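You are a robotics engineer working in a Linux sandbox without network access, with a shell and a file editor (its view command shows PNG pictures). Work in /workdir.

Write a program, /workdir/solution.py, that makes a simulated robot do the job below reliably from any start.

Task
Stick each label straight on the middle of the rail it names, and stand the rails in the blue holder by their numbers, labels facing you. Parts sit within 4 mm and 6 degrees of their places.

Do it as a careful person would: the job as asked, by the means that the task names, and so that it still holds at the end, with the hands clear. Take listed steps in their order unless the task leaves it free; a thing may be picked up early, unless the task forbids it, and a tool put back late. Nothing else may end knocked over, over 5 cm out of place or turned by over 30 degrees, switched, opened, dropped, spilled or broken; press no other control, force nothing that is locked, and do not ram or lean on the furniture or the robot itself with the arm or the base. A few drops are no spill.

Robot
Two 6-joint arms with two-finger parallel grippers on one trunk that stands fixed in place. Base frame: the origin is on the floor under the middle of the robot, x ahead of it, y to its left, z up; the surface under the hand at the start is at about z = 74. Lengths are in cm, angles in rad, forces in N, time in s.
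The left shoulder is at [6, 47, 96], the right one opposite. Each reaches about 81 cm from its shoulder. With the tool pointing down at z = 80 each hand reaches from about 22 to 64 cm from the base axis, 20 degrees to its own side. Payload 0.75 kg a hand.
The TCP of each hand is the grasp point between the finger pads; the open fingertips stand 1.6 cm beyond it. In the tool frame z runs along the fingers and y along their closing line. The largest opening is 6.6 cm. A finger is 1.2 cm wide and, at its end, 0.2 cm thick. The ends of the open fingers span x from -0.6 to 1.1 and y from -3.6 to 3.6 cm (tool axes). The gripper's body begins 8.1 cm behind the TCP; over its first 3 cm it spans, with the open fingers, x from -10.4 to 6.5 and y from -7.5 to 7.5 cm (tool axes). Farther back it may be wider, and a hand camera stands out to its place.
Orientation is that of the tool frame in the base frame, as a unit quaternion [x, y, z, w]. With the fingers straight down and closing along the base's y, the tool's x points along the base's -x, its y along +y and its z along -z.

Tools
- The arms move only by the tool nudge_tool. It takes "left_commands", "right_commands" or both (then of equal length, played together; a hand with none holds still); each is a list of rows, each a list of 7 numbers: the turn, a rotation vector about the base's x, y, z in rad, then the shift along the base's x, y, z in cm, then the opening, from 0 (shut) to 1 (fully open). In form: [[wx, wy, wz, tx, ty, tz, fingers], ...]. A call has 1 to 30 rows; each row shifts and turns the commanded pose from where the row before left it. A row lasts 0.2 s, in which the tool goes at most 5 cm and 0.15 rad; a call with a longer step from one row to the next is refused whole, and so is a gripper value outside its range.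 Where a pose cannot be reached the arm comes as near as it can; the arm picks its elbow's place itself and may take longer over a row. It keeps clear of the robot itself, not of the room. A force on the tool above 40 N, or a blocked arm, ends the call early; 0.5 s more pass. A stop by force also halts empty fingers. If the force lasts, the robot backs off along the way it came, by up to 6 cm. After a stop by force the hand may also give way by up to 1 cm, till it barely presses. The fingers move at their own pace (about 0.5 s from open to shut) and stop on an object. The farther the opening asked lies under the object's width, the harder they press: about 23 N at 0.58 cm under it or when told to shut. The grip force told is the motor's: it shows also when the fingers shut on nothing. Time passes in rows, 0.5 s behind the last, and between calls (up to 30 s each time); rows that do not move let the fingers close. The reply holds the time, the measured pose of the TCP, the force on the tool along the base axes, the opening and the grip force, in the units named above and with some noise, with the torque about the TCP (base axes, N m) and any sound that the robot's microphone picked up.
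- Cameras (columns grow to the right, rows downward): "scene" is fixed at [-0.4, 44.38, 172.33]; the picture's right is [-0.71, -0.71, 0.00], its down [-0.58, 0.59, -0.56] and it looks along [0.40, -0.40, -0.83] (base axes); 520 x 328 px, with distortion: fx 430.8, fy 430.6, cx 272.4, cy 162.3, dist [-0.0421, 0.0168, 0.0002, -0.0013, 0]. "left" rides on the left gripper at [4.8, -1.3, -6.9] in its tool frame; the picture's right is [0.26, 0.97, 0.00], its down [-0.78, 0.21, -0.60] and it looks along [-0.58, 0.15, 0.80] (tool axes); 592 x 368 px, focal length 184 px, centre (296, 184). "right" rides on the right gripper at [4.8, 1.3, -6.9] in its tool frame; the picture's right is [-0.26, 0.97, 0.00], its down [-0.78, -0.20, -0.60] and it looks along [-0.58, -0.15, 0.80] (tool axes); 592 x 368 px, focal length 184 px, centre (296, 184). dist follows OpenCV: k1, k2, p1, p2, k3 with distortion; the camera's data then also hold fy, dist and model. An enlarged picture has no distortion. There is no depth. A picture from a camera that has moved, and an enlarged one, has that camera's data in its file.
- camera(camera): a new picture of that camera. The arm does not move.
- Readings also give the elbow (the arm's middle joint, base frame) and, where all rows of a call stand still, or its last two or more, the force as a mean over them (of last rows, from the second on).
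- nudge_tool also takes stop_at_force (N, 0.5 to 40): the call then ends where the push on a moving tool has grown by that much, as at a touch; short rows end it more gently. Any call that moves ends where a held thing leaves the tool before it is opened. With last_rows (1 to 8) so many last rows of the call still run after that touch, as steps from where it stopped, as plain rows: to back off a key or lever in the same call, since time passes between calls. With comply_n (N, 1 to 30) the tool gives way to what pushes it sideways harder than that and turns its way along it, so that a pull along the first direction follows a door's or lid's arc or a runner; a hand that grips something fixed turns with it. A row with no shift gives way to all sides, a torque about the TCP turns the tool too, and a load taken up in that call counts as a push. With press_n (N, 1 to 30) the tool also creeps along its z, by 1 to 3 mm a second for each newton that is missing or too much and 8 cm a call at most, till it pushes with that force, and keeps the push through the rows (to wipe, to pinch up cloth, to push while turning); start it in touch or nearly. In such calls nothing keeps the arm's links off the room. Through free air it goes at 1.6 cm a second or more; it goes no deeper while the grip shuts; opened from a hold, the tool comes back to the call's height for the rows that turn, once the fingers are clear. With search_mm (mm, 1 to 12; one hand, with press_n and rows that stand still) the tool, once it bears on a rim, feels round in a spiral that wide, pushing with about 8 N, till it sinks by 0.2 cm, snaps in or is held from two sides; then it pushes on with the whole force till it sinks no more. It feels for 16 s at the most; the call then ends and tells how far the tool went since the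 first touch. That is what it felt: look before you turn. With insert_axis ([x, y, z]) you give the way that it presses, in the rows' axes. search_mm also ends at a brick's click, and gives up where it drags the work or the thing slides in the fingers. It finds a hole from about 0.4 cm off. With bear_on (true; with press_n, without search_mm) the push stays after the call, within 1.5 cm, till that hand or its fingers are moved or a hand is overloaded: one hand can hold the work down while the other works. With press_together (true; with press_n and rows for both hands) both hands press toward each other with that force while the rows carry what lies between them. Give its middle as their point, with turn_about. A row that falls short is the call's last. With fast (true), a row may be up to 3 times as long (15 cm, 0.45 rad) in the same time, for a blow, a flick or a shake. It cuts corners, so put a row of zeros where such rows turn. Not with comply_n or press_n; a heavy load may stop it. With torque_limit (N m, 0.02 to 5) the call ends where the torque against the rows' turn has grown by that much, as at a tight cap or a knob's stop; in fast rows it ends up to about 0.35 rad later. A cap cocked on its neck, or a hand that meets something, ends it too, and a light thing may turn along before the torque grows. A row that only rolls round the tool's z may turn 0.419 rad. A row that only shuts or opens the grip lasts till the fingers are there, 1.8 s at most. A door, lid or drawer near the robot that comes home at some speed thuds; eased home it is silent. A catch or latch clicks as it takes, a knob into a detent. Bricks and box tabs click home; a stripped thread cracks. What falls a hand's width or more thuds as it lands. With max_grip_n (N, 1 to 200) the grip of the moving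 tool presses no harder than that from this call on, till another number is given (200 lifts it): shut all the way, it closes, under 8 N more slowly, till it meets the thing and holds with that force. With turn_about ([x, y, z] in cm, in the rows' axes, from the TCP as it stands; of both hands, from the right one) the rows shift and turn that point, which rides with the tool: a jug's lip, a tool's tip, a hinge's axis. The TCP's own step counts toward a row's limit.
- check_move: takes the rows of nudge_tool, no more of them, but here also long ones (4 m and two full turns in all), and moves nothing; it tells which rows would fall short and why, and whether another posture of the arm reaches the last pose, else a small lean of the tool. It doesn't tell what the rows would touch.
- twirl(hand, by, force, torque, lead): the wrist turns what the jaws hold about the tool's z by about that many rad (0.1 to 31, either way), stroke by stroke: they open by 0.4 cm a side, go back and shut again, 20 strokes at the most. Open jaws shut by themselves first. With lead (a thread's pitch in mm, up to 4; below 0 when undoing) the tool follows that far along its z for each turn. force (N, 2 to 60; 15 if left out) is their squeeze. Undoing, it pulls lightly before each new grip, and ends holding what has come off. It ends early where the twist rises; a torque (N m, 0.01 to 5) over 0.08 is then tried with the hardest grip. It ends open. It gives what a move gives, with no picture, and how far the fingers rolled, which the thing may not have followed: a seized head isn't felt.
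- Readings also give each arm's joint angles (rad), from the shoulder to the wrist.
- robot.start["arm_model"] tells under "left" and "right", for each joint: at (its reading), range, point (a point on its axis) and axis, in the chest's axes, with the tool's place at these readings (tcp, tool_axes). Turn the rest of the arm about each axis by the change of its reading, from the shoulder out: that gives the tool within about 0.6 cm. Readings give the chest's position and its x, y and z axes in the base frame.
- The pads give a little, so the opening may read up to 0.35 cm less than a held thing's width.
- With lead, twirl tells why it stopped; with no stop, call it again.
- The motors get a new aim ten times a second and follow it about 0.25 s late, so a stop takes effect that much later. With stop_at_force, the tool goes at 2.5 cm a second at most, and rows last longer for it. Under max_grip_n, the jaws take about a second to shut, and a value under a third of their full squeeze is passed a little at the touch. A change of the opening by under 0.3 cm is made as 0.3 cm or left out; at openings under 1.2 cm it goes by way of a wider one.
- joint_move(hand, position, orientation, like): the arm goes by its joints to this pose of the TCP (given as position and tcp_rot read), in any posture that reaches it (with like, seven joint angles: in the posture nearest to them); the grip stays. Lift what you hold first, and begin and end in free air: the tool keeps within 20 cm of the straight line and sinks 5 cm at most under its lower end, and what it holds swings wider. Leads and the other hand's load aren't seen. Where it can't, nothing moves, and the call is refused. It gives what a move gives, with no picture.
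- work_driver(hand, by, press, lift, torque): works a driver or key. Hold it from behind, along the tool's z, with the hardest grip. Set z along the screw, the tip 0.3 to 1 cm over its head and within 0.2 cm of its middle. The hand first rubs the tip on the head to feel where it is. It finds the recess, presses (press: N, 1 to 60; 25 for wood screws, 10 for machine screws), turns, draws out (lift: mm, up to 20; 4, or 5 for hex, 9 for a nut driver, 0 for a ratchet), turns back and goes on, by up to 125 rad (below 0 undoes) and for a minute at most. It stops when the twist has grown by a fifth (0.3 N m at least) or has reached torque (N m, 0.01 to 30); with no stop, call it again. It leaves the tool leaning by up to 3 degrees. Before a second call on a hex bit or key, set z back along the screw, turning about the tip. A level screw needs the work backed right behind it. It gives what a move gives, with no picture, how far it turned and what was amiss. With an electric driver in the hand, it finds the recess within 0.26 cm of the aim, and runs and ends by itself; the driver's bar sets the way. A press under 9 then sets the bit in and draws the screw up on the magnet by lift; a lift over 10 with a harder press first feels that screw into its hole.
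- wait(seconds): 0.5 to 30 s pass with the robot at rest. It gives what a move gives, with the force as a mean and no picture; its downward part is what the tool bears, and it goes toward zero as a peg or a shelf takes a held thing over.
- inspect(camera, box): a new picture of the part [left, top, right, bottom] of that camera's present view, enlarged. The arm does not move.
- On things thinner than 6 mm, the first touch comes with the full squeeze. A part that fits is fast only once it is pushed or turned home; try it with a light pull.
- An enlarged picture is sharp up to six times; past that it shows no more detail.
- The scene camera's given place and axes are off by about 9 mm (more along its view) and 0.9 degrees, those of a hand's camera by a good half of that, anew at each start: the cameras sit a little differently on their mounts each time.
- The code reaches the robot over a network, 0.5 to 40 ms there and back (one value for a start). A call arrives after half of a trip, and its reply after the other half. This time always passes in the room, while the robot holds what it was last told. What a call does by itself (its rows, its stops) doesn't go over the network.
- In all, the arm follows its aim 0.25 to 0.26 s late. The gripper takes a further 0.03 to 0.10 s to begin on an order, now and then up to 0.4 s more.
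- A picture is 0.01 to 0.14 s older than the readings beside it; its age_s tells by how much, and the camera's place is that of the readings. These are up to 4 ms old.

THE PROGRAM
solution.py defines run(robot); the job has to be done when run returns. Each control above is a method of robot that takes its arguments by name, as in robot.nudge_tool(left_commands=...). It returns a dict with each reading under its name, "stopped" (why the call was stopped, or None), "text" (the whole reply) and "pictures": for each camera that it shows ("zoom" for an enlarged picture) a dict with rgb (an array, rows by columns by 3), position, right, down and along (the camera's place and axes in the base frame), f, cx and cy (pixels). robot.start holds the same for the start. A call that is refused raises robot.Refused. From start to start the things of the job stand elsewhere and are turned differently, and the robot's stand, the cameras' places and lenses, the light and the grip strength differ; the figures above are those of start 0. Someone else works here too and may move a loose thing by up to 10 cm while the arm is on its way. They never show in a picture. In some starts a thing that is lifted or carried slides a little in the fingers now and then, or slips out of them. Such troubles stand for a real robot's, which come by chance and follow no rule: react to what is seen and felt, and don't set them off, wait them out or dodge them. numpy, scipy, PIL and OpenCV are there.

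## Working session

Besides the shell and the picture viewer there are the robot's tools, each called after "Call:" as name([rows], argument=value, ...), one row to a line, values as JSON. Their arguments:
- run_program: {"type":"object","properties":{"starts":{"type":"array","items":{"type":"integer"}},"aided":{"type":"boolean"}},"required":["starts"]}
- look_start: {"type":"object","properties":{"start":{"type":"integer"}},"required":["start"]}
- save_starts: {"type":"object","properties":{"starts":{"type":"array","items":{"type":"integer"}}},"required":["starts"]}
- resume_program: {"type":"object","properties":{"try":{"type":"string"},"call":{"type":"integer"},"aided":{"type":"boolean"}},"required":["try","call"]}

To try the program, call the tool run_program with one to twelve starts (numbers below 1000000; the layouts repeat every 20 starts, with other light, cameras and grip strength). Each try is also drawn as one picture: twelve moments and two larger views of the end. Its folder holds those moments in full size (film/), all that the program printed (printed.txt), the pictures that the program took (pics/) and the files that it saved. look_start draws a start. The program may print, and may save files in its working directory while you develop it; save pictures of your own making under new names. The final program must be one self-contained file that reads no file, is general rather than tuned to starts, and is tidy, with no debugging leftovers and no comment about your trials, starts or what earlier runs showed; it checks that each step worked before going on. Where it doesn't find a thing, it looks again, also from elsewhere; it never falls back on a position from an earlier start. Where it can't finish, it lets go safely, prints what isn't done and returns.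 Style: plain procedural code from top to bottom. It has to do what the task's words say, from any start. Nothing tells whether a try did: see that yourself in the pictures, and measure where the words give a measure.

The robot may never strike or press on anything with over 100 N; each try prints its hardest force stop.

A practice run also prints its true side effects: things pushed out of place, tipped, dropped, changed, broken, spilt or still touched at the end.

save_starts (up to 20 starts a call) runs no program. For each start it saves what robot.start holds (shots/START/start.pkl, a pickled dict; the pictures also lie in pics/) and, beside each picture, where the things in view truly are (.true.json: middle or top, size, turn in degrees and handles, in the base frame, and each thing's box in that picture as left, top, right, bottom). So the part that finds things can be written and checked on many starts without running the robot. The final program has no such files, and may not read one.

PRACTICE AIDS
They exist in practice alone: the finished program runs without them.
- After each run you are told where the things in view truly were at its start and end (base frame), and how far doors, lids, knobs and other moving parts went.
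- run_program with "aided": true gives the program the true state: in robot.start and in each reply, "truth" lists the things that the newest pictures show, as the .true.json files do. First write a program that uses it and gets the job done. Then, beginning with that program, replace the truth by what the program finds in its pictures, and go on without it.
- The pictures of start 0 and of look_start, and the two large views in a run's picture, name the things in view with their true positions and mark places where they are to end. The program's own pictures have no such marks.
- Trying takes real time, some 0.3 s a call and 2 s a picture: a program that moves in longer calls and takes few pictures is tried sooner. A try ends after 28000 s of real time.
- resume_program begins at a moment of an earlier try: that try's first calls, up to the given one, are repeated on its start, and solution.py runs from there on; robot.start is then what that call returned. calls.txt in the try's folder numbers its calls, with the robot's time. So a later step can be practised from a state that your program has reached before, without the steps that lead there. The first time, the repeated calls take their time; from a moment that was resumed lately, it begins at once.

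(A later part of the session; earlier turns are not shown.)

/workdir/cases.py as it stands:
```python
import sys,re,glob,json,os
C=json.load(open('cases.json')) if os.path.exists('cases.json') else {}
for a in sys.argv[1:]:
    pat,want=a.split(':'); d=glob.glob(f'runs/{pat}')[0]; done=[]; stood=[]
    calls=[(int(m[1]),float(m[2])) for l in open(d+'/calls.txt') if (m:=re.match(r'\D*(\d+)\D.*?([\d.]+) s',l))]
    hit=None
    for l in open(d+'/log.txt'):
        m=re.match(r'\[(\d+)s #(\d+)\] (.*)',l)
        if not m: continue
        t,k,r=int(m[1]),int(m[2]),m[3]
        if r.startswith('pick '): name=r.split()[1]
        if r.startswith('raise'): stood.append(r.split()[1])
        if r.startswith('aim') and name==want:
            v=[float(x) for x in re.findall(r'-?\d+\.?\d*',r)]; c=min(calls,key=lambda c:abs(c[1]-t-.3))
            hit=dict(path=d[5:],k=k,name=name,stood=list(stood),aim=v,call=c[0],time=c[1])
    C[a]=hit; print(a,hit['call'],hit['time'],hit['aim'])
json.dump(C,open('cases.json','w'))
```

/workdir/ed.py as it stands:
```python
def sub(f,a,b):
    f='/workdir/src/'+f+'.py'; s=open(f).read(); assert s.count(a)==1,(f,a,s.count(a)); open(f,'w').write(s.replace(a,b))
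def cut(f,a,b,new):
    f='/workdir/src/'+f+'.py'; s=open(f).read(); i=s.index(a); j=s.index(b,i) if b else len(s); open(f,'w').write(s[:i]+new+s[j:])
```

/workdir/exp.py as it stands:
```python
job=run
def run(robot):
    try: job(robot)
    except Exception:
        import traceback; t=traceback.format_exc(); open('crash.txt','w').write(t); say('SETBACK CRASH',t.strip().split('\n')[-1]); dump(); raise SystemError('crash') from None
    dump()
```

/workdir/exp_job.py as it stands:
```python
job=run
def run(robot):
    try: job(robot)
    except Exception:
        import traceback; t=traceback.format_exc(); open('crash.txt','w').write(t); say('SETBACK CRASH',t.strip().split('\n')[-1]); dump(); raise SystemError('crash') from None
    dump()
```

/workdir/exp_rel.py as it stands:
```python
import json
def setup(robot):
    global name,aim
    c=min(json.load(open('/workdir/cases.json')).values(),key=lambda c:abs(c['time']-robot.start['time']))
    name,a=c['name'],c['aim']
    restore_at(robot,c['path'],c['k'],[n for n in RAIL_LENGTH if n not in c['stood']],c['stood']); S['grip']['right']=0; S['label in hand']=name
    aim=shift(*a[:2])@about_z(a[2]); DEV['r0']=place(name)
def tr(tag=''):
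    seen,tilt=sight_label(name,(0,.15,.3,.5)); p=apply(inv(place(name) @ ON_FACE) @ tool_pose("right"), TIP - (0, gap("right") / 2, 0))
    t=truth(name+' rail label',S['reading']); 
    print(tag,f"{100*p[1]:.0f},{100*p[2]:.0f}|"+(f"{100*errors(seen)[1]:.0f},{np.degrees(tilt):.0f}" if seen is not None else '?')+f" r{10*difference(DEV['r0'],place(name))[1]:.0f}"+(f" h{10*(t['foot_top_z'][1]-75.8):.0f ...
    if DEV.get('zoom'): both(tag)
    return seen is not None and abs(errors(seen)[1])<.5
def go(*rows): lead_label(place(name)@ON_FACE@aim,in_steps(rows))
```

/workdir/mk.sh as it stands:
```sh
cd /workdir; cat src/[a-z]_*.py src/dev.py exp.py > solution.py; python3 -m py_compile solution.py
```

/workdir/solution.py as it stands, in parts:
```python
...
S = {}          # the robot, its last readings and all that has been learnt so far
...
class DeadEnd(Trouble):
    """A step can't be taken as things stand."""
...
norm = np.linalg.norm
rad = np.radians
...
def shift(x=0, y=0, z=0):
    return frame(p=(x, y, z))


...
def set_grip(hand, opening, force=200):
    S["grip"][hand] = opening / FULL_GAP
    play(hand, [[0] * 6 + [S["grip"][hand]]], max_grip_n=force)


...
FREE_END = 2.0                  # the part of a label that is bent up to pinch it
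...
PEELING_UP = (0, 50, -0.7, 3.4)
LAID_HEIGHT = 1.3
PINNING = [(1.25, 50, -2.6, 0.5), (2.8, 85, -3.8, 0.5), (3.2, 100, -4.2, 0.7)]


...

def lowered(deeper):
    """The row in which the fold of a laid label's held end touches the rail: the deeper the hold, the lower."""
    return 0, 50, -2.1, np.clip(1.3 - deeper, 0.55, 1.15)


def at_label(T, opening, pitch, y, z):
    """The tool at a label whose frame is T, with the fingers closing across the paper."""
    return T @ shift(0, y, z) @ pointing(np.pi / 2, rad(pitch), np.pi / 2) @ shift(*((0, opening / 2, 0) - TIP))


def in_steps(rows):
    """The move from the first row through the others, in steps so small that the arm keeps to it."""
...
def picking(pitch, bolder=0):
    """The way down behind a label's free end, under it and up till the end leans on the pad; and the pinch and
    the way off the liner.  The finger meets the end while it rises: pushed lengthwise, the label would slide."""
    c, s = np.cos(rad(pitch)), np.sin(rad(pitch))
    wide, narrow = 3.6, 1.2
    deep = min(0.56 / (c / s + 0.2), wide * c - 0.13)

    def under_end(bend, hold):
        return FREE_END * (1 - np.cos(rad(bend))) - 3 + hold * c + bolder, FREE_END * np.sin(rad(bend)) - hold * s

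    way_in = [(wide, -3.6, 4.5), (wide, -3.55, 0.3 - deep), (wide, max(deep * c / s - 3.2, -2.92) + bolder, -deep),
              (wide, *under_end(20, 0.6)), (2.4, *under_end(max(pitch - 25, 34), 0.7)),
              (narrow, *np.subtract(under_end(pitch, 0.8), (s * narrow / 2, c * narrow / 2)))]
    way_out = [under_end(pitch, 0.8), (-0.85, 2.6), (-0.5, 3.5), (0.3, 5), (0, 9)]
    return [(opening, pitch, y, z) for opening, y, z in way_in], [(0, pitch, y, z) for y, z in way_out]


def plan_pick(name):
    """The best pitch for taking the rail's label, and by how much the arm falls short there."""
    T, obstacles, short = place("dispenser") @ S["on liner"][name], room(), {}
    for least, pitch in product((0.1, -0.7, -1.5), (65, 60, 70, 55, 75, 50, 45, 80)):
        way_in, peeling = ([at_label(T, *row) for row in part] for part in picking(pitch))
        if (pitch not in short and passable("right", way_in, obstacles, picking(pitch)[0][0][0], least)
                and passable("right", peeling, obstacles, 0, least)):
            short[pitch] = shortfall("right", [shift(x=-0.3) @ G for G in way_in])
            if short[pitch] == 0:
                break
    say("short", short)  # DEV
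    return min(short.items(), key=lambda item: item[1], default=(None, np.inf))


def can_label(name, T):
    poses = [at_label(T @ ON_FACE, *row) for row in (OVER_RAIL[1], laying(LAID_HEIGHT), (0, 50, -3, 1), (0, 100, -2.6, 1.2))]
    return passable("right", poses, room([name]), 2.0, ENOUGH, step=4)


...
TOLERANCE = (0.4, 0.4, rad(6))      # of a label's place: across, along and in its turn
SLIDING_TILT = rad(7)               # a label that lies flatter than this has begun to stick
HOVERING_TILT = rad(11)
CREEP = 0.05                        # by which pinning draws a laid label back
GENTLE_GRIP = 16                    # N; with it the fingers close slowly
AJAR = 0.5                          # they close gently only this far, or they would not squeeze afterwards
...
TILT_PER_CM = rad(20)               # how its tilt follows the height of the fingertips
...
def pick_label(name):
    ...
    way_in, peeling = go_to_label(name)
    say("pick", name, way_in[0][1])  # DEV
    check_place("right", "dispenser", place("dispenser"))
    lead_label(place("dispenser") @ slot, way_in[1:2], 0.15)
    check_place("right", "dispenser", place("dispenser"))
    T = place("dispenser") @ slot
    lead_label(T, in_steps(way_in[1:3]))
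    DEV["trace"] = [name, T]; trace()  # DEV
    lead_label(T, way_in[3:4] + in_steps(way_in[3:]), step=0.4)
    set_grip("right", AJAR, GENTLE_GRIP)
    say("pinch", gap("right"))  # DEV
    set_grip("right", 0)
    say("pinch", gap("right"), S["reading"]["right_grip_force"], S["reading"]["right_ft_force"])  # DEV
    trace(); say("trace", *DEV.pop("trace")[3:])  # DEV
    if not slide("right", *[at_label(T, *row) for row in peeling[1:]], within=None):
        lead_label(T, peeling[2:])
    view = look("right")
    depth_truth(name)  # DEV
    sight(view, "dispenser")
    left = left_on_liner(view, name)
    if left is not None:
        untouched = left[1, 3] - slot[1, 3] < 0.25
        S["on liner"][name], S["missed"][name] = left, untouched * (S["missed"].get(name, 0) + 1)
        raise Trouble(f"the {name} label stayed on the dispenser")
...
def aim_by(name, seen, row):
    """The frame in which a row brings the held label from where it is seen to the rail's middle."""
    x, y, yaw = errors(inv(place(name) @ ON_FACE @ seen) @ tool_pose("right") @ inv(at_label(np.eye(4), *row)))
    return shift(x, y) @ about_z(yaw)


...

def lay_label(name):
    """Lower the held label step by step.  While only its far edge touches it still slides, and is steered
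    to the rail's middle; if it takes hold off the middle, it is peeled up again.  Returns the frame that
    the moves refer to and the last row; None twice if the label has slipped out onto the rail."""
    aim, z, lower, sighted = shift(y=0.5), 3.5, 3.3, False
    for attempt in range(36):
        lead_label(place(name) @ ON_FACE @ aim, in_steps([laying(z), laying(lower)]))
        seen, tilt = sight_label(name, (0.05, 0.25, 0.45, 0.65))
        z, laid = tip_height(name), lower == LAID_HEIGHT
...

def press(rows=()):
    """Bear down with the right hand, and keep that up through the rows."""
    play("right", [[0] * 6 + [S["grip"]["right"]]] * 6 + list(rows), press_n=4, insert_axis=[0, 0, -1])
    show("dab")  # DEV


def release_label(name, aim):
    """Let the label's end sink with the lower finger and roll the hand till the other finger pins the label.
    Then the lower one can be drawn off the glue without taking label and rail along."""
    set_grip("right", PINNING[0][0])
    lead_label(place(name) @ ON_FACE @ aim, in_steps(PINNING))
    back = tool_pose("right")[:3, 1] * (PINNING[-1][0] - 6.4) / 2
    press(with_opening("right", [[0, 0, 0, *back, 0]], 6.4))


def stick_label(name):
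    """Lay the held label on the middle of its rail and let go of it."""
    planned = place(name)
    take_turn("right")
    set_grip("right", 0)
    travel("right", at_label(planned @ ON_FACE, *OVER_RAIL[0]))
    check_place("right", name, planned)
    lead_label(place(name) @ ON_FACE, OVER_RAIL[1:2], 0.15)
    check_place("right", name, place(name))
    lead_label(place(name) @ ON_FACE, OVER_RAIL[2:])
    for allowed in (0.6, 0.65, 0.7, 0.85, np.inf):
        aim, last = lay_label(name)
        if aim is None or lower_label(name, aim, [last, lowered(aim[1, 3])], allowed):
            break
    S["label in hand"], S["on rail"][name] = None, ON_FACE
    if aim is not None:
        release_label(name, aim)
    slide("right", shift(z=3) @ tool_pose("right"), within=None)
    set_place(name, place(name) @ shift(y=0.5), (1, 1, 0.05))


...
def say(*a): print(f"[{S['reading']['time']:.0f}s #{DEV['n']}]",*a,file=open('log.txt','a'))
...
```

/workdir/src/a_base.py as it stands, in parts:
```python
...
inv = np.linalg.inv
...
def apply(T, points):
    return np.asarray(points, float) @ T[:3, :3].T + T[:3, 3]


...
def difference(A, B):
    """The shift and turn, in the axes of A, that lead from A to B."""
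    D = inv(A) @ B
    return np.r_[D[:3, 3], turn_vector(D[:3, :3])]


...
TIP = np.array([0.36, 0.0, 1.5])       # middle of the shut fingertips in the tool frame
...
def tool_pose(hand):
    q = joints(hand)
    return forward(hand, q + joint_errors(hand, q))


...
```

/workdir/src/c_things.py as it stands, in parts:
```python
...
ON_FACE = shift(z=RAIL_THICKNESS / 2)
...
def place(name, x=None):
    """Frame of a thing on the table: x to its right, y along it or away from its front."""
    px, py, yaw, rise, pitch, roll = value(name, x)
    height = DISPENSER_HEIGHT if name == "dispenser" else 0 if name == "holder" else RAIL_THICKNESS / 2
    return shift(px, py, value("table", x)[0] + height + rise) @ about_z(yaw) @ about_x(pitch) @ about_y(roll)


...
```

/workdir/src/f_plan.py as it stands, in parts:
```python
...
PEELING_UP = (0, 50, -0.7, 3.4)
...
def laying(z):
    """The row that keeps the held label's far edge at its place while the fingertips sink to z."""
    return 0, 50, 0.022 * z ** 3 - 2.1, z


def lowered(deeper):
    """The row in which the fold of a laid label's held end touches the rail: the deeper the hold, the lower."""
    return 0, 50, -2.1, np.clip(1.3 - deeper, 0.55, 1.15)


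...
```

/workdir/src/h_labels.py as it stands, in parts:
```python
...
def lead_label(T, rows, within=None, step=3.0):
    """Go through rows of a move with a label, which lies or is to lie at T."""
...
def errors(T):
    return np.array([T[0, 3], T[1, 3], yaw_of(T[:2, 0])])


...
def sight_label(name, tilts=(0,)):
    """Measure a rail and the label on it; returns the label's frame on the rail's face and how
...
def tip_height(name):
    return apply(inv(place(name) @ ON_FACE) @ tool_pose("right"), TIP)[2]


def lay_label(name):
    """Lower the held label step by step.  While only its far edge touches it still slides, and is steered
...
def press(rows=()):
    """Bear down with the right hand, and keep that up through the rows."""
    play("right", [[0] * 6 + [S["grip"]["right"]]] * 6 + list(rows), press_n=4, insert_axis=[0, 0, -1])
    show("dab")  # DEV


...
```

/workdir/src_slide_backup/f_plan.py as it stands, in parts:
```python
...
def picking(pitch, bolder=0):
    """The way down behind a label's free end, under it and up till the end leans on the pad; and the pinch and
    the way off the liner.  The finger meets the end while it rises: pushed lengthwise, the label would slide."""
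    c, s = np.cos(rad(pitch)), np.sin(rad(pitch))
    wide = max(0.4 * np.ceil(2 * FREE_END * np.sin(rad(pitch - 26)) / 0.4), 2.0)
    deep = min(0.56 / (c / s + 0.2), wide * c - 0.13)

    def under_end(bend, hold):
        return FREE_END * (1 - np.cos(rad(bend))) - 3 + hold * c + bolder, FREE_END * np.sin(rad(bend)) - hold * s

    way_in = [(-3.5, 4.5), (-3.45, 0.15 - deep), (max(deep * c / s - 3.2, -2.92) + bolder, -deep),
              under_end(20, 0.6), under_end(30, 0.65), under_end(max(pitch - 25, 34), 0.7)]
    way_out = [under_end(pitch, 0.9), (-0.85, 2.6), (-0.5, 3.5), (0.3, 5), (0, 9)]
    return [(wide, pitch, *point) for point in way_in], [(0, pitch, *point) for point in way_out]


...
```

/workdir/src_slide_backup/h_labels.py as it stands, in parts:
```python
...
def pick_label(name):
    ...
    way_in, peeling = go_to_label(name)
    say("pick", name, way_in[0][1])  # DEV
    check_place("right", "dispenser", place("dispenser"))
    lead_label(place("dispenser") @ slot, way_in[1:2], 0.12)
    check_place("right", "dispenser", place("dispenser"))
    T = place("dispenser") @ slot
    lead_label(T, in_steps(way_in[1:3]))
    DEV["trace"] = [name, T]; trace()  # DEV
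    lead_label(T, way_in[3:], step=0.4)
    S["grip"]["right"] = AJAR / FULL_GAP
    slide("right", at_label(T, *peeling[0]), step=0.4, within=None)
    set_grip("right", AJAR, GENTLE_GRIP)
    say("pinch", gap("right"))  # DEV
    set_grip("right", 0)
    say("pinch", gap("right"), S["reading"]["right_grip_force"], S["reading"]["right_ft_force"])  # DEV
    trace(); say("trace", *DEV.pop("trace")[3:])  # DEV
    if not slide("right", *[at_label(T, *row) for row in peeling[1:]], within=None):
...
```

```bash
cd /workdir && python3 cases.py 134*131:walnut 134*196:white 134*145:walnut; cat exp_rel.py - > exp.py <<'EOF'
def pull():
    T=place(name)@ON_FACE@aim
    for y,z in ((-2.1,1.5),(-2.3,1.8),(-2.5,2.1),(-2.7,2.4),(-2.9,2.7)): lead_label(T,[(0,50,y,z)]); tr()
    print()
def run(robot):
    global aim
    setup(robot)
    go(laying(tip_height(name)),lowered(aim[1,3])); tr('low'); pull()
    go((0,50,-2.9,2.7),PEELING_UP); aim,last=lay_label(name)
    go(last,lowered(aim[1,3])); DEV['r0']=place(name); tr('low'); press(); tr('press'); pull()
EOF
bash mk.sh
```

```text
134*131:walnut 881 942.0 [-0.34, 0.25, 0.01]
134*196:white 630 703.1 [-0.12, 0.23, 0.0]
134*145:walnut 850 978.6 [-0.07, 0.69, 0.01]
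```

Call:
resume_program(try="134_start131", call=881, aided=true)

```text
start 131: the program ran to its end; ended at 993 s after 72 calls; force stops 0; side effects: lb label walnut is still touched; picture: runs/135_start131/film.png
truly, at the start (base frame, cm): walnut rail middle [32.2, -9.0, 74.9], turned -81.0 degrees; walnut rail label middle [31.0, -59.3, 81.6], turned -56.0 degrees; white rail middle [43.7, 18.5, 74.9], turned -44.0 degrees; white rail label middle [24.3, -49.3, 81.6], turned -56.0 degrees; oak rail middle [34.2, 1.4, 74.9], turned -100.0 degrees; oak rail label middle [34.3, -64.3, 81.6], turned -56.0 degrees; grey rail middle [27.2, -31.7, 74.9], turned -27.0 degrees; grey rail label middle [27.7, -54.3, 81.6], turned -56.0 degrees; labelling leaflet middle [69.2, -27.3, 87.3], turned -87.0 degrees; part label dispenser middle [32.8, -54.5, 77.7], turned -56.0 degrees
truly, at the end (base frame, cm): walnut rail middle [27.9, -8.5, 74.9], turned -179.0 degrees; walnut rail label middle [28.0, -9.3, 77.6], turned -179.0 degrees; white rail middle [42.0, -24.4, 85.3], turned -90.0 degrees; white rail label middle [41.1, -24.5, 85.4], turned -90.0 degrees; oak rail middle [42.0, -31.7, 83.8], turned -90.0 degrees; oak rail label middle [41.1, -31.6, 83.8], turned -90.0 degrees; grey rail middle [42.0, -38.8, 82.3], turned -90.0 degrees; grey rail label middle [41.1, -38.7, 82.2], turned -90.0 degrees
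low -175,97|25,0 r-1 h16 t4 f8; -190,108|-1,0 r-2 h18 t4 f-2; -181,146|1,0 r-4 h22 t15 f-3; -155,201|-1,0 r-9 h27 t31 f-4; -113,252|-3,0 r-16 h32 t50 f-3; -87,274|42,10 r-20 h34 t36 f-4;
low -187,94|2,0 r1 h16 t1 f4;press -185,92|2,0 r1 h16 t0 f7; -184,96|3,0 r2 h16 t0 f-2; -195,137|-7,0 r3 h20 t11 f-4; -170,204|-18,0 r-4 h27 t31 f-3; -154,239|-18,0 r-9 h30 t42 f-2; -64,289|-20,19 r-21 h35 t71 f1;
```

Call:
resume_program(try="120_start120", call=142, aided=true)

```text
start 120: the program ran to its end; ended at 258 s after 77 calls; force stops 0; side effects: lb label grey is still touched; picture: runs/136_start120/film.png
truly, at the start (base frame, cm): walnut rail middle [40.4, 14.3, 74.9], turned -93.0 degrees; walnut rail label middle [30.7, -40.0, 81.6], turned -115.0 degrees; white rail middle [49.1, 38.4, 74.9], turned -83.0 degrees; white rail label middle [35.8, -29.1, 81.6], turned -115.0 degrees; oak rail middle [37.3, 25.0, 74.9], turned -81.0 degrees; oak rail label middle [28.2, -45.4, 81.6], turned -115.0 degrees; grey rail middle [33.8, -11.0, 74.9], turned -5.0 degrees; grey rail label middle [33.3, -34.6, 81.6], turned -115.0 degrees; labelling leaflet middle [67.5, -6.6, 87.3], turned -85.0 degrees; part label dispenser middle [35.8, -39.0, 77.7], turned -115.0 degrees; ribbon box middle [75.0, 34.0, 76.5], turned -100.0 degrees
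truly, at the end (base frame, cm): walnut rail middle [40.4, 14.3, 74.9], turned -93.0 degrees; walnut rail label middle [30.7, -40.0, 81.5], turned -115.0 degrees; white rail middle [49.1, 38.4, 74.9], turned -83.0 degrees; white rail label middle [35.8, -29.1, 81.5], turned -115.0 degrees; oak rail middle [37.3, 25.0, 74.9], turned -81.0 degrees; oak rail label middle [28.2, -45.4, 81.6], turned -115.0 degrees; grey rail middle [28.6, -10.6, 74.9], turned 0.0 degrees; grey rail label middle [28.5, -10.2, 77.2], turned 180.0 degrees; part label dispenser middle [35.8, -39.0, 77.7], turned -115.0 degrees; labelling leaflet middle [67.5, -6.6, 87.3], turned -85.0 degrees
low -191,104|-2,0 r1 h16 t0 f6; -189,102|1,0 r2 h16 t0 f-2; -183,132|5,0 r2 h19 t9 f-3; -168,185|6,1 r-4 h24 t23 f-4; -136,250|7,3 r-10 h30 t40 f-5; -170,279|-26,21 r-11 h34 t32 f-2;
low -183,114|28,0 r-1 h17 t4 f2;press -189,112|28,0 r-1 h16 t4 f8; -212,149|-28,0 r-2 h20 t13 f2; -214,147|-28,0 r-2 h20 t13 f-1; -215,201|-42,6 r-2 h26 t22 f2; -239,241|-72,12 r-2 h29 t26 f2; -246,224|-80,11 r-2 h28 t25 f3;
```

```bash
cd /workdir && cat exp_rel.py - > exp.py <<'EOF'
def st():
    seen,tilt=sight_label(name,(0,.15,.3,.5)); p=apply(inv(DEV['r0'] @ ON_FACE) @ tool_pose("right"), TIP)
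    return np.array([p[1],difference(DEV['r0'],place(name))[1],errors(seen)[1] if seen is not None else 9]),p[2],np.degrees(tilt or 0)
def tug(tag,z):
    T=place(name)@ON_FACE@aim; y=laying(z)[2]; lead_label(T,[laying(z)]); a,_,_=st(); print(tag,end=':')
    for ys in ((-.3,-.6),(-.3,0)):
        lead_label(T,[(0,50,y+d,z) for d in ys]); b,h,t=st(); print(" r%.0f s%.0f"%tuple(100*(b-a)[1:]),f'z{h:.1f} t{t:.0f}',end=','); a=b
def run(robot):
    global aim
    setup(robot)
    for k in range(4):
        tug('lay',1.3); go(laying(1.3),laying(1.9)); tug('high',1.9); go(laying(1.9),laying(1.3)); tug('lay',1.3); print()
        go(laying(1.3),PEELING_UP); aim,last=lay_label(name)
EOF
bash mk.sh
```

```text
(no output)
```

Call:
resume_program(try="134_start131", call=881)

```text
start 131: the program crashed; ended at 1142 s after 281 calls; force stops 0; side effects: lb label walnut is still touched; picture: runs/137_start131/film.png
truly, at the start (base frame, cm): walnut rail middle [32.2, -9.0, 74.9], turned -81.0 degrees; walnut rail label middle [31.0, -59.3, 81.6], turned -56.0 degrees; white rail middle [43.7, 18.5, 74.9], turned -44.0 degrees; white rail label middle [24.3, -49.3, 81.6], turned -56.0 degrees; oak rail middle [34.2, 1.4, 74.9], turned -100.0 degrees; oak rail label middle [34.3, -64.3, 81.6], turned -56.0 degrees; grey rail middle [27.2, -31.7, 74.9], turned -27.0 degrees; grey rail label middle [27.7, -54.3, 81.6], turned -56.0 degrees; labelling leaflet middle [69.2, -27.3, 87.3], turned -87.0 degrees; part label dispenser middle [32.8, -54.5, 77.7], turned -56.0 degrees
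truly, at the end (base frame, cm): walnut rail middle [24.5, -4.5, 74.9], turned -167.0 degrees; walnut rail label middle [24.6, -5.1, 77.1], turned -166.0 degrees; white rail middle [42.0, -24.4, 85.3], turned -90.0 degrees; white rail label middle [41.1, -24.5, 85.4], turned -90.0 degrees; oak rail middle [42.0, -31.7, 83.8], turned -90.0 degrees; oak rail label middle [41.1, -31.6, 83.8], turned -90.0 degrees; grey rail middle [42.0, -38.8, 82.3], turned -90.0 degrees; grey rail label middle [41.1, -38.7, 82.2], turned -90.0 degrees
lay: r-44 s-9 z0.9 t0, r27 s25 z1.0 t0,high: r-66 s-1 z1.9 t0, r6 s33 z1.8 t0,lay: r-65 s0 z1.4 t0, r67 s14 z0.9 t0,
lay: r-55 s4 z1.3 t5, r66 s6 z1.2 t0,high: r-80 s29 z2.0 t9, r55 s35 z1.3 t0,lay: r-39 s0 z1.3 t0, r70 s3 z1.0 t0,
lay: r-64 s1 z1.5 t5, r58 s14 z1.0 t0,high: r-37 s1 z1.9 t0, r11 s42 z2.0 t6,lay: r-58 s-3 z1.3 t0, r55 s6 z1.1 t0,
lay: r-54 s-4 z1.4 t0, r42 s4 z1.1 t0,high: r-86 s4 z2.0 t4, r5 s35 z1.9 t1,lay: r-51 s4 z1.4 t0, r3 s43 z1.0 t0,
Traceback (most recent call last):
  File "solution.py", line 2096, in run
    go(laying(1.3),PEELING_UP); aim,last=lay_label(name)
                                         ~~~~~~~~~^^^^^^
  File "solution.py", line 1766, in lay_label
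    lead_label(place(name) @ ON_FACE @ aim, in_steps([laying(z), laying(lower)]))
    ~~~~~~~~~~^^^^^^^^^^^^^^^^^^^^^^^^^^^^^^^^^^^^^^^^^^^^^^^^^^^^^^^^^^^^^^^^^^^
  File "solution.py", line 1619, in lead_label
    if slide("right", at_label(T, *row), within=within, step=step, opening=row[0]):
       ~~~~~^^^^^^^^^^^^^^^^^^^^^^^^^^^^^^^^^^^^^^^^^^^^^^^^^^^^^^^^^^^^^^^^^^^^^^
  File "solution.py", line 305, in slide
    raise Trouble(f"the {hand} arm can't reach")
<run_path>.Trouble: the right arm can't reach
```

Call:
resume_program(try="120_start120", call=142)

```text
start 120: the program crashed; ended at 244 s after 58 calls; force stops 0; side effects: lb label grey is still touched; picture: runs/138_start120/film.png
truly, at the start (base frame, cm): walnut rail middle [40.4, 14.3, 74.9], turned -93.0 degrees; walnut rail label middle [30.7, -40.0, 81.6], turned -115.0 degrees; white rail middle [49.1, 38.4, 74.9], turned -83.0 degrees; white rail label middle [35.8, -29.1, 81.6], turned -115.0 degrees; oak rail middle [37.3, 25.0, 74.9], turned -81.0 degrees; oak rail label middle [28.2, -45.4, 81.6], turned -115.0 degrees; grey rail middle [33.8, -11.0, 74.9], turned -5.0 degrees; grey rail label middle [33.3, -34.6, 81.6], turned -115.0 degrees; labelling leaflet middle [67.5, -6.6, 87.3], turned -85.0 degrees; part label dispenser middle [35.8, -39.0, 77.7], turned -115.0 degrees; ribbon box middle [75.0, 34.0, 76.5], turned -100.0 degrees
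truly, at the end (base frame, cm): walnut rail middle [40.4, 14.3, 74.9], turned -93.0 degrees; walnut rail label middle [30.7, -40.0, 81.5], turned -115.0 degrees; white rail middle [49.1, 38.4, 74.9], turned -83.0 degrees; white rail label middle [35.8, -29.1, 81.5], turned -115.0 degrees; oak rail middle [37.3, 25.0, 74.9], turned -81.0 degrees; oak rail label middle [28.2, -45.4, 81.6], turned -115.0 degrees; grey rail middle [27.3, -8.9, 74.9], turned 2.0 degrees; grey rail label middle [27.4, -10.1, 77.5], turned -178.0 degrees; part label dispenser middle [35.8, -39.0, 77.7], turned -115.0 degrees; labelling leaflet middle [67.5, -6.6, 87.3], turned -85.0 degrees
lay: r-28 s2 z1.0 t0, r10 s1 z1.1 t0,high: r-75 s-16 z2.1 t8, r43 s53 z1.5 t0,lay: r-67 s1 z1.3 t0, r72 s4 z1.0 t0,
Traceback (most recent call last):
  File "solution.py", line 2095, in run
    tug('lay',1.3); go(laying(1.3),laying(1.9)); tug('high',1.9); go(laying(1.9),laying(1.3)); tug('lay',1.3); print()
    ~~~^^^^^^^^^^^
  File "solution.py", line 2088, in tug
    T=place(name)@ON_FACE@aim; y=laying(z)[2]; lead_label(T,[laying(z)]); a,_,_=st(); print(tag,end=':')
      ~~~~~~~~~~~~~~~~~~~^~~~
ValueError: matmul: Input operand 1 does not have enough dimensions (has 0, gufunc core with signature (n?,k),(k,m?)->(n?,m?) requires 1)
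```

```bash
cd /workdir && cat > e2.py <<'EOF'
from ed import *
sub('f_plan','LAID_HEIGHT = 1.3\n','')
sub('f_plan','PINNING = [(1.25, 50, -2.6, 0.5), (2.8, 85, -3.8, 0.5), (3.2, 100, -4.2, 0.7)]\n','PINNING = [(1.25, 50, -3.1, 0.3), (2.8, 85, -4.1, 0.3), (3.2, 100, -4.4, 0.65)]\n')
cut('f_plan','def lowered(','def at_label(','''def laid_height(aim):
    """The height of the fingertips at which a label's far end lies flat and its near fold is still in the air.
    A label that has to be aimed farther forward is held deeper."""
    return np.clip(1.8 - aim[1, 3], 1.0, 1.55)


''')
sub('f_plan','laying(LAID_HEIGHT), (0, 50, -3, 1)','laying(1.3), (0, 50, -3.5, 1)')
sub('f_plan','''    wide, narrow = 3.6, 1.2
''','''    wide = max(0.4 * np.ceil(2 * FREE_END * np.sin(rad(pitch - 26)) / 0.4), 2.0)
''')
cut('f_plan','    way_in = [(wide, -3.6, 4.5)','def plan_pick','''    way_in = [(-3.5, 4.5), (-3.5, 0.5 - deep), (max(deep * c / s - 3.2, -2.92) + bolder, -deep),
              under_end(20, 0.6), under_end(max(pitch - 33, 30), 0.65)]
    way_out = [(-0.85, 2.6), (-0.5, 3.5), (0.3, 5), (0, 9)]
    return [(wide, pitch, *point) for point in way_in], [(0, pitch, *point) for point in way_out]


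''')
sub('h_labels','way_in[3:4] + in_steps(way_in[3:]), step=0.4','way_in[3:], step=0.4')
sub('h_labels','for row in peeling[1:]], within=None):\n        lead_label(T, peeling[2:])','for row in peeling], within=None):\n        lead_label(T, peeling[1:])')
cut('h_labels','def lay_label(','def press(','''def lay_label(name, allowed):
    """Lower the held label step by step.  While only its far edge touches it still slides, and is steered to
    the rail's middle, within the allowed share of the tolerance.  Returns the frame that the moves refer to,
    or None if the label has slipped out onto the rail."""
    aim, z, lower, sighted = shift(y=0.5), 3.5, 3.3, False
    for attempt in range(20):
        lead_label(place(name) @ ON_FACE @ aim, in_steps([laying(z), laying(lower)]))
        seen, tilt = sight_label(name, (0.05, 0.25, 0.45, 0.65))
        z = tip_height(name)
        if seen is None:
            lower = z - 0.3
        elif tilt < SLIDING_TILT and z > 2.7:
            return None
        else:
            seen, sighted = shift(y=-CREEP) @ seen, True
            if tilt < SLIDING_TILT:
                break
            aim = aim_by(name, seen, laying(z))
            ready = tilt < HOVERING_TILT + rad(2) and norm(errors(seen) / TOLERANCE) < allowed / 2 + attempt / 80
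            lower = z - min((tilt - (rad(3) if ready else HOVERING_TILT)) / TILT_PER_CM, 0.5)
        if z < laid_height(aim):
            break
    if not sighted:
        S["label in hand"] = None
        raise DeadEnd(f"the {name} label is not in the fingers")
    return aim


def holds_true(name, aim, allowed):
    """Tug at the laid label: if it sticks, the rail comes along.  It is never pushed, which makes it slip."""
    z = laid_height(aim)
    lead_label(place(name) @ ON_FACE @ aim, in_steps([laying(tip_height(name)), np.add(laying(z), (0, 0, -TUG, 0))]))
    seen, tilt = sight_label(name, (0, 0.15))
    DEV["before"] = (place(name), None if seen is None else errors(seen))  # DEV
    return seen is None or (tilt < SLIDING_TILT and max(abs(errors(shift(y=-CREEP) @ seen) / TOLERANCE)) < allowed)


''')
cut('h_labels','def release_label(','    back = tool_pose','''def release_label(name, aim):
    """Let the label's end sink with the lower finger and roll the hand till the other finger pins the label.
    Then the lower one can be drawn off the glue without taking label and rail along."""
    opening, pitch = PINNING[0][:2]
    set_grip("right", opening)
    T = place(name) @ ON_FACE @ aim
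    _, y, z = apply(inv(T) @ tool_pose("right"), TIP - (0, opening / 2, 0))
    lead_label(T, in_steps([(opening, pitch, y, z), *PINNING]))
''')
cut('h_labels','    for allowed in (0.6, 0.65, 0.7, 0.85, np.inf):','    S["label in hand"], S["on rail"][name] =','''    for allowed in (0.55, 0.6, 0.65, 0.7, 0.8, 0.9, 1):
        aim = lay_label(name, allowed)
        say("aim", aim is not None and errors(aim).round(2))  # DEV
        if aim is None or holds_true(name, aim, allowed) or allowed == 1:
            break
        say("peel")  # DEV
        lead_label(place(name) @ ON_FACE @ aim, in_steps([laying(tip_height(name)), PEELING_UP]))
''')
sub('h_labels','GENTLE_GRIP = 16 ','TUG = 0.45\nGENTLE_GRIP = 16 ')
EOF
python3 e2.py; cp exp_job.py exp.py; bash mk.sh; grep -n LAID_HEIGHT solution.py; tail -12 runs/138_start120/log.txt | cut -c1-100
```

```text
[226s #8] match grey [-0.05  0.4 ] [-0.3  0. ] 0.96
[226s #8] tip [-0.27 -1.47  1.32] 
[229s #9] match grey [-0.03  0.44] [-0.2  0. ] 0.96
[229s #9] tip [-0.33 -1.44  1.02] 
[236s #10] match grey [ 0.27 -0.3 ] [-0.9 24.7] 0.65
[236s #10] tip [-0.11 -0.98  3.6 ] 
[238s #11] match grey [-0.11 -0.02] [-8.7 33.1] 0.62
[238s #11] tip [-0.34 -0.19  3.26] 
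[241s #12] match grey [-0.21  0.08] [-0.7 36.1] 0.61
[241s #12] tip [-0.26  0.14  3.05] 
[243s #13] match grey [-0.07  0.35] [-0.9  3.4] 0.79
[243s #13] tip [-0.3  -0.41  2.81] 
```

```bash
cd /workdir && ls && cat mk.sh && wc -l src/*.py && cat exp_job.py && cat src/dev.py
```

```text
__pycache__
an1.py
an10.py
an11.py
an12.py
an13.py
an14.py
an15.py
an16.py
an17.py
an18.py
an19.py
an2.py
an20.py
an21.py
an22.py
an23.py
an24.py
an25.py
an26.py
an27.py
an28.py
an29.py
an3.py
an30.py
an31.py
an32.py
an33.py
an34.py
an35.py
an36.py
an37.py
an38.py
an4.py
an40.py
an41.py
an42.py
an43.py
an44.py
an45.py
an5.py
an50.py
an51.py
an52.py
an53.py
an54.py
an6.py
an7.py
an8.py
an9.py
cal17.pkl
callat.sh
cases.json
cases.py
crop.py
e1.py
e2.py
ed.py
exp.py
exp_b.py
exp_job.py
exp_pick.py
exp_pin.py
exp_pk.py
exp_rel.py
fing.pkl
fitfk.py
last.sh
lg.sh
lg2.sh
lib0.py
log.txt
mk.sh
mont.py
obs.pkl
off.py
pics
pl1.py
py.sh
runs
shots
sm.py
sm2.py
sm3.py
sm4.py
sm5.py
sm6.py
sm7.py
sm8.py
solution.py
sp.py
src
src_old
src_old2
src_old3
src_old4
src_old5
src_old6
src_pinning_backup
src_slide_backup
src_two
start0
tools_montage.py
v
vis0.py
zm.py
cd /workdir; cat src/[a-z]_*.py src/dev.py exp.py > solution.py; python3 -m py_compile solution.py
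  325 src/a_base.py
  201 src/b_see.py
  302 src/c_things.py
  143 src/d_room.py
   81 src/dev.py
  205 src/e_survey.py
  230 src/f_plan.py
  193 src/g_rails.py
  268 src/h_labels.py
  114 src/i_job.py
 2062 total
job=run
def run(robot):
    try: job(robot)
    except Exception:
        import traceback; t=traceback.format_exc(); open('crash.txt','w').write(t); say('SETBACK CRASH',t.strip().split('\n')[-1]); dump(); raise SystemError('crash') from None
    dump()


# ---- development helpers
import pickle
np.set_printoptions(precision=3,suppress=True,linewidth=170)
VIEWS={}; NOTES=[]; DEV=dict(n=0,tag='',save=True)
def log_view(v):
    DEV['n']+=1; v['name']=n=f"{DEV['n']:03d}{DEV['tag']}"; v['x']=S['x'].copy(); v['index']=dict(S['index']); VIEWS[n]=v
    if DEV['n']>30:
        for k in list(VIEWS)[:-3]: VIEWS[k].pop('light',0); VIEWS[k].pop('kinds',0)
def note(v,model,fit,names,ok):
    what=[n for n in names if n not in HANDS and 'camera' not in n and n!='table'] or ['fingers']
    NOTES.append(f"{v.get('name')} {'+'.join(what)} {'ok' if ok else 'NO'} {fit['count']} {fit['share']:.2f}")
    v.setdefault('marks',[]).append((pixels(v,apply(fit['pose'],model[:,:3])),fit['good'],fit['seen'],ok))
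def drawn(v):
    im=v['rgb'][...,::-1].copy()
    for uv,good,seen,ok in v.get('marks',[]):
        for j,u in enumerate(uv):
            col=((0,255,0) if ok else (0,255,255)) if good[j] else (0,0,255) if seen[j] else (255,0,0)
            if np.abs(u).max()<3000: cv2.circle(im,tuple(int(x) for x in u*16),10,col,-1,cv2.LINE_AA,4)
    return im
def proj(pic,P):
    d=np.atleast_2d(P)-pic['position']; z=d@pic['along']
    return np.stack([pic['f']*(d@pic['right'])/z+pic['cx'],pic['f']*(d@pic['down'])/z+pic['cy']],-1)
def zoom_scene(n,P,half=28):
    u,v=proj(DEV.get('scene') or S['robot'].start['pictures']['scene'],P)[0]; r=S['robot'].inspect(camera='scene',box=[int(b) for b in [max(0,u-half*1.58),max(0,v-half),min(520,u+half*1.58),min(328,v+half)]])
    cv2.imwrite(n+'.png',r['pictures']['zoom']['rgb'][...,::-1]); return r
def truth(name,r=None):
    for t in (r or S['robot'].wait(seconds=.5)).get('truth',[]):
        if t['name']==name: return t
def dump():
    pickle.dump({k:v for k,v in S.items() if k not in('robot','views')},open('state.pkl','wb'))
    pickle.dump({n:{k:a for k,a in v.items() if k not in('light','kinds','marks')} for n,v in VIEWS.items()},open('views.pkl','wb'))
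    for n,v in VIEWS.items(): cv2.imwrite(n+'.jpg',drawn(v),[cv2.IMWRITE_JPEG_QUALITY,92])
    open('notes.txt','w').write('\n'.join(NOTES)+'\n')
def say(*a): print(f"[{S['reading']['time']:.0f}s #{DEV['n']}]",*a,file=open('log.txt','a'))
def show(n,h='right'):
    r=S['reading']; say(n,tool_pose(h)[:3,3].round(2),r[h+'_ft_force'],'gap',r[h+'_finger_gap'],r[h+'_grip_force'],r['stopped'] or '',{k:v for k,v in r.items() if 'sound' in k or 'short' in k or 'heard' in k} or '')
def tell(name):
    t=truth(name); say('  truth',name,t and (t['centre'],t['yaw'],t['tilt'],t['foot_top_z']))
def both(n,h='right'):
    if not DEV.get('zoom'): return
    r=S['robot'].inspect(camera=h,box=[196,90,376,202]); k=DEV['z']=DEV.get('z',0)+1
    cv2.imwrite(f'z{k:02d}.png',r['pictures']['zoom']['rgb'][...,::-1]); zoom_scene(f'z{k:02d}s',apply(tool_pose(h),TIP),20); say('zoom',k,n)
def label_truth(name):
    r=S['robot'].wait(seconds=.5); t=truth(name+' rail label',r); b=truth(name+' rail',r)
    if t and b:
        B=shift(*b['centre'])@about_z(rad(b['yaw'])); say('   TRUE label on rail',apply(inv(B),t['centre']).round(2),t['yaw']-b['yaw'],t['tilt'],t['foot_top_z'],'rail',b['centre'],b['yaw'])
def restore(robot,path):
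    S.clear(); S.update(pickle.load(open(f'/workdir/runs/{path}/state.pkl','rb'))); S['robot']=robot; S['reading']=robot.wait(seconds=.5)
    DEV['scene']=robot.camera(camera='scene')['pictures']['scene']
def rail_error(name):
    r=S['robot'].wait(seconds=.5); b=truth(name+' rail',r); t=truth(name+' rail label',r)
    if not (b and t): return ''
    B=inv(place(name)); return 'rail true-est',apply(B,b['centre'])[:2].round(2).tolist(),b['centre'][:2],'label',(apply(B,t['centre'])-apply(B,b['centre'])).round(2).tolist()
def mishap(name):
    say('  reading',S['reading']['stopped'],[S['reading'][h+'_finger_gap'] for h in HANDS])
    DEV['m']=DEV.get('m',0)+1; r=S['robot'].inspect(camera='scene',box=[100,60,480,300]); cv2.imwrite(f"m{DEV['m']}.png",r['pictures']['zoom']['rgb'][...,::-1]); say('  truth',truth(name+' rail',r) and [truth(name+' rail',r)[k] for k in('centre','yaw','tilt')])
def depth_truth(name):
    t=truth(name+' rail label')
    if t: say('depth',(3-(apply(inv(tool_pose('right')),t['centre'])-TIP)[2]).round(2),(apply(inv(tool_pose('right')),t['centre'])-TIP)[:2].round(2))
def restore_at(robot,path,k,table,labelled):
    restore(robot,path); v=pickle.load(open(f'/workdir/runs/{path}/views.pkl','rb'))[f'{k:03d}']; S['x'][:len(v['x'])]=v['x']
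    for n in table: S['where'][n]='table'
    S['on rail']={n:ON_FACE for n in labelled}; S['lost']=set(); S['working']='right'
    for h in HANDS: S['grip'][h]=gap(h)/FULL_GAP; S['lead'][h]=np.zeros(6)
def end_truth(name,T):
    t=[a for a in S['reading'].get('truth',[]) if a['name']==name+' rail label']; tip=apply(inv(T)@tool_pose('right'),TIP-(0,gap('right')/2,0))
    say('rise',tip[1:].round(2))
    if t: t=t[0]; say('lifted',t['tilt'],(t['foot_top_z'][1]-81.55-tip[2]).round(2),apply(inv(T),t['centre'])[1].round(1))
def trace():
    if 'trace' not in DEV: return
    tr=DEV['trace']; name,T=tr[:2]; t=[a for a in S['reading'].get('truth',[]) if a['name']==name+' rail label']
    tip=apply(inv(T)@tool_pose('right'),TIP-(0,gap('right')/2,0))
    if len(tr)==2: tr.append(t and apply(inv(T),t[0]['centre'])[1])
    tr.append(f"{100*(tip[1]+3):.0f},{100*tip[2]:.0f}"+(f"|{10*(apply(inv(T),t[0]['centre'])[1]-tr[2]):.0f},{10*(t[0]['foot_top_z'][1]-81.6):.0f},{t[0]['tilt']:.0f}" if t else ''))
def stop_note(hand):
    import traceback
    say('STOP',S['reading']['stopped'][11:85].replace('the force on the tool passed its limit at ',''),tool_pose(hand)[:3,3].round(1),gap(hand),'<'.join(f.name for f in traceback.extract_stack()[-3:-9:-1]))
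def label_height(name):
    t=truth(name+' rail label'); return round(t['foot_top_z'][1]-75.8,1) if t else -1
```

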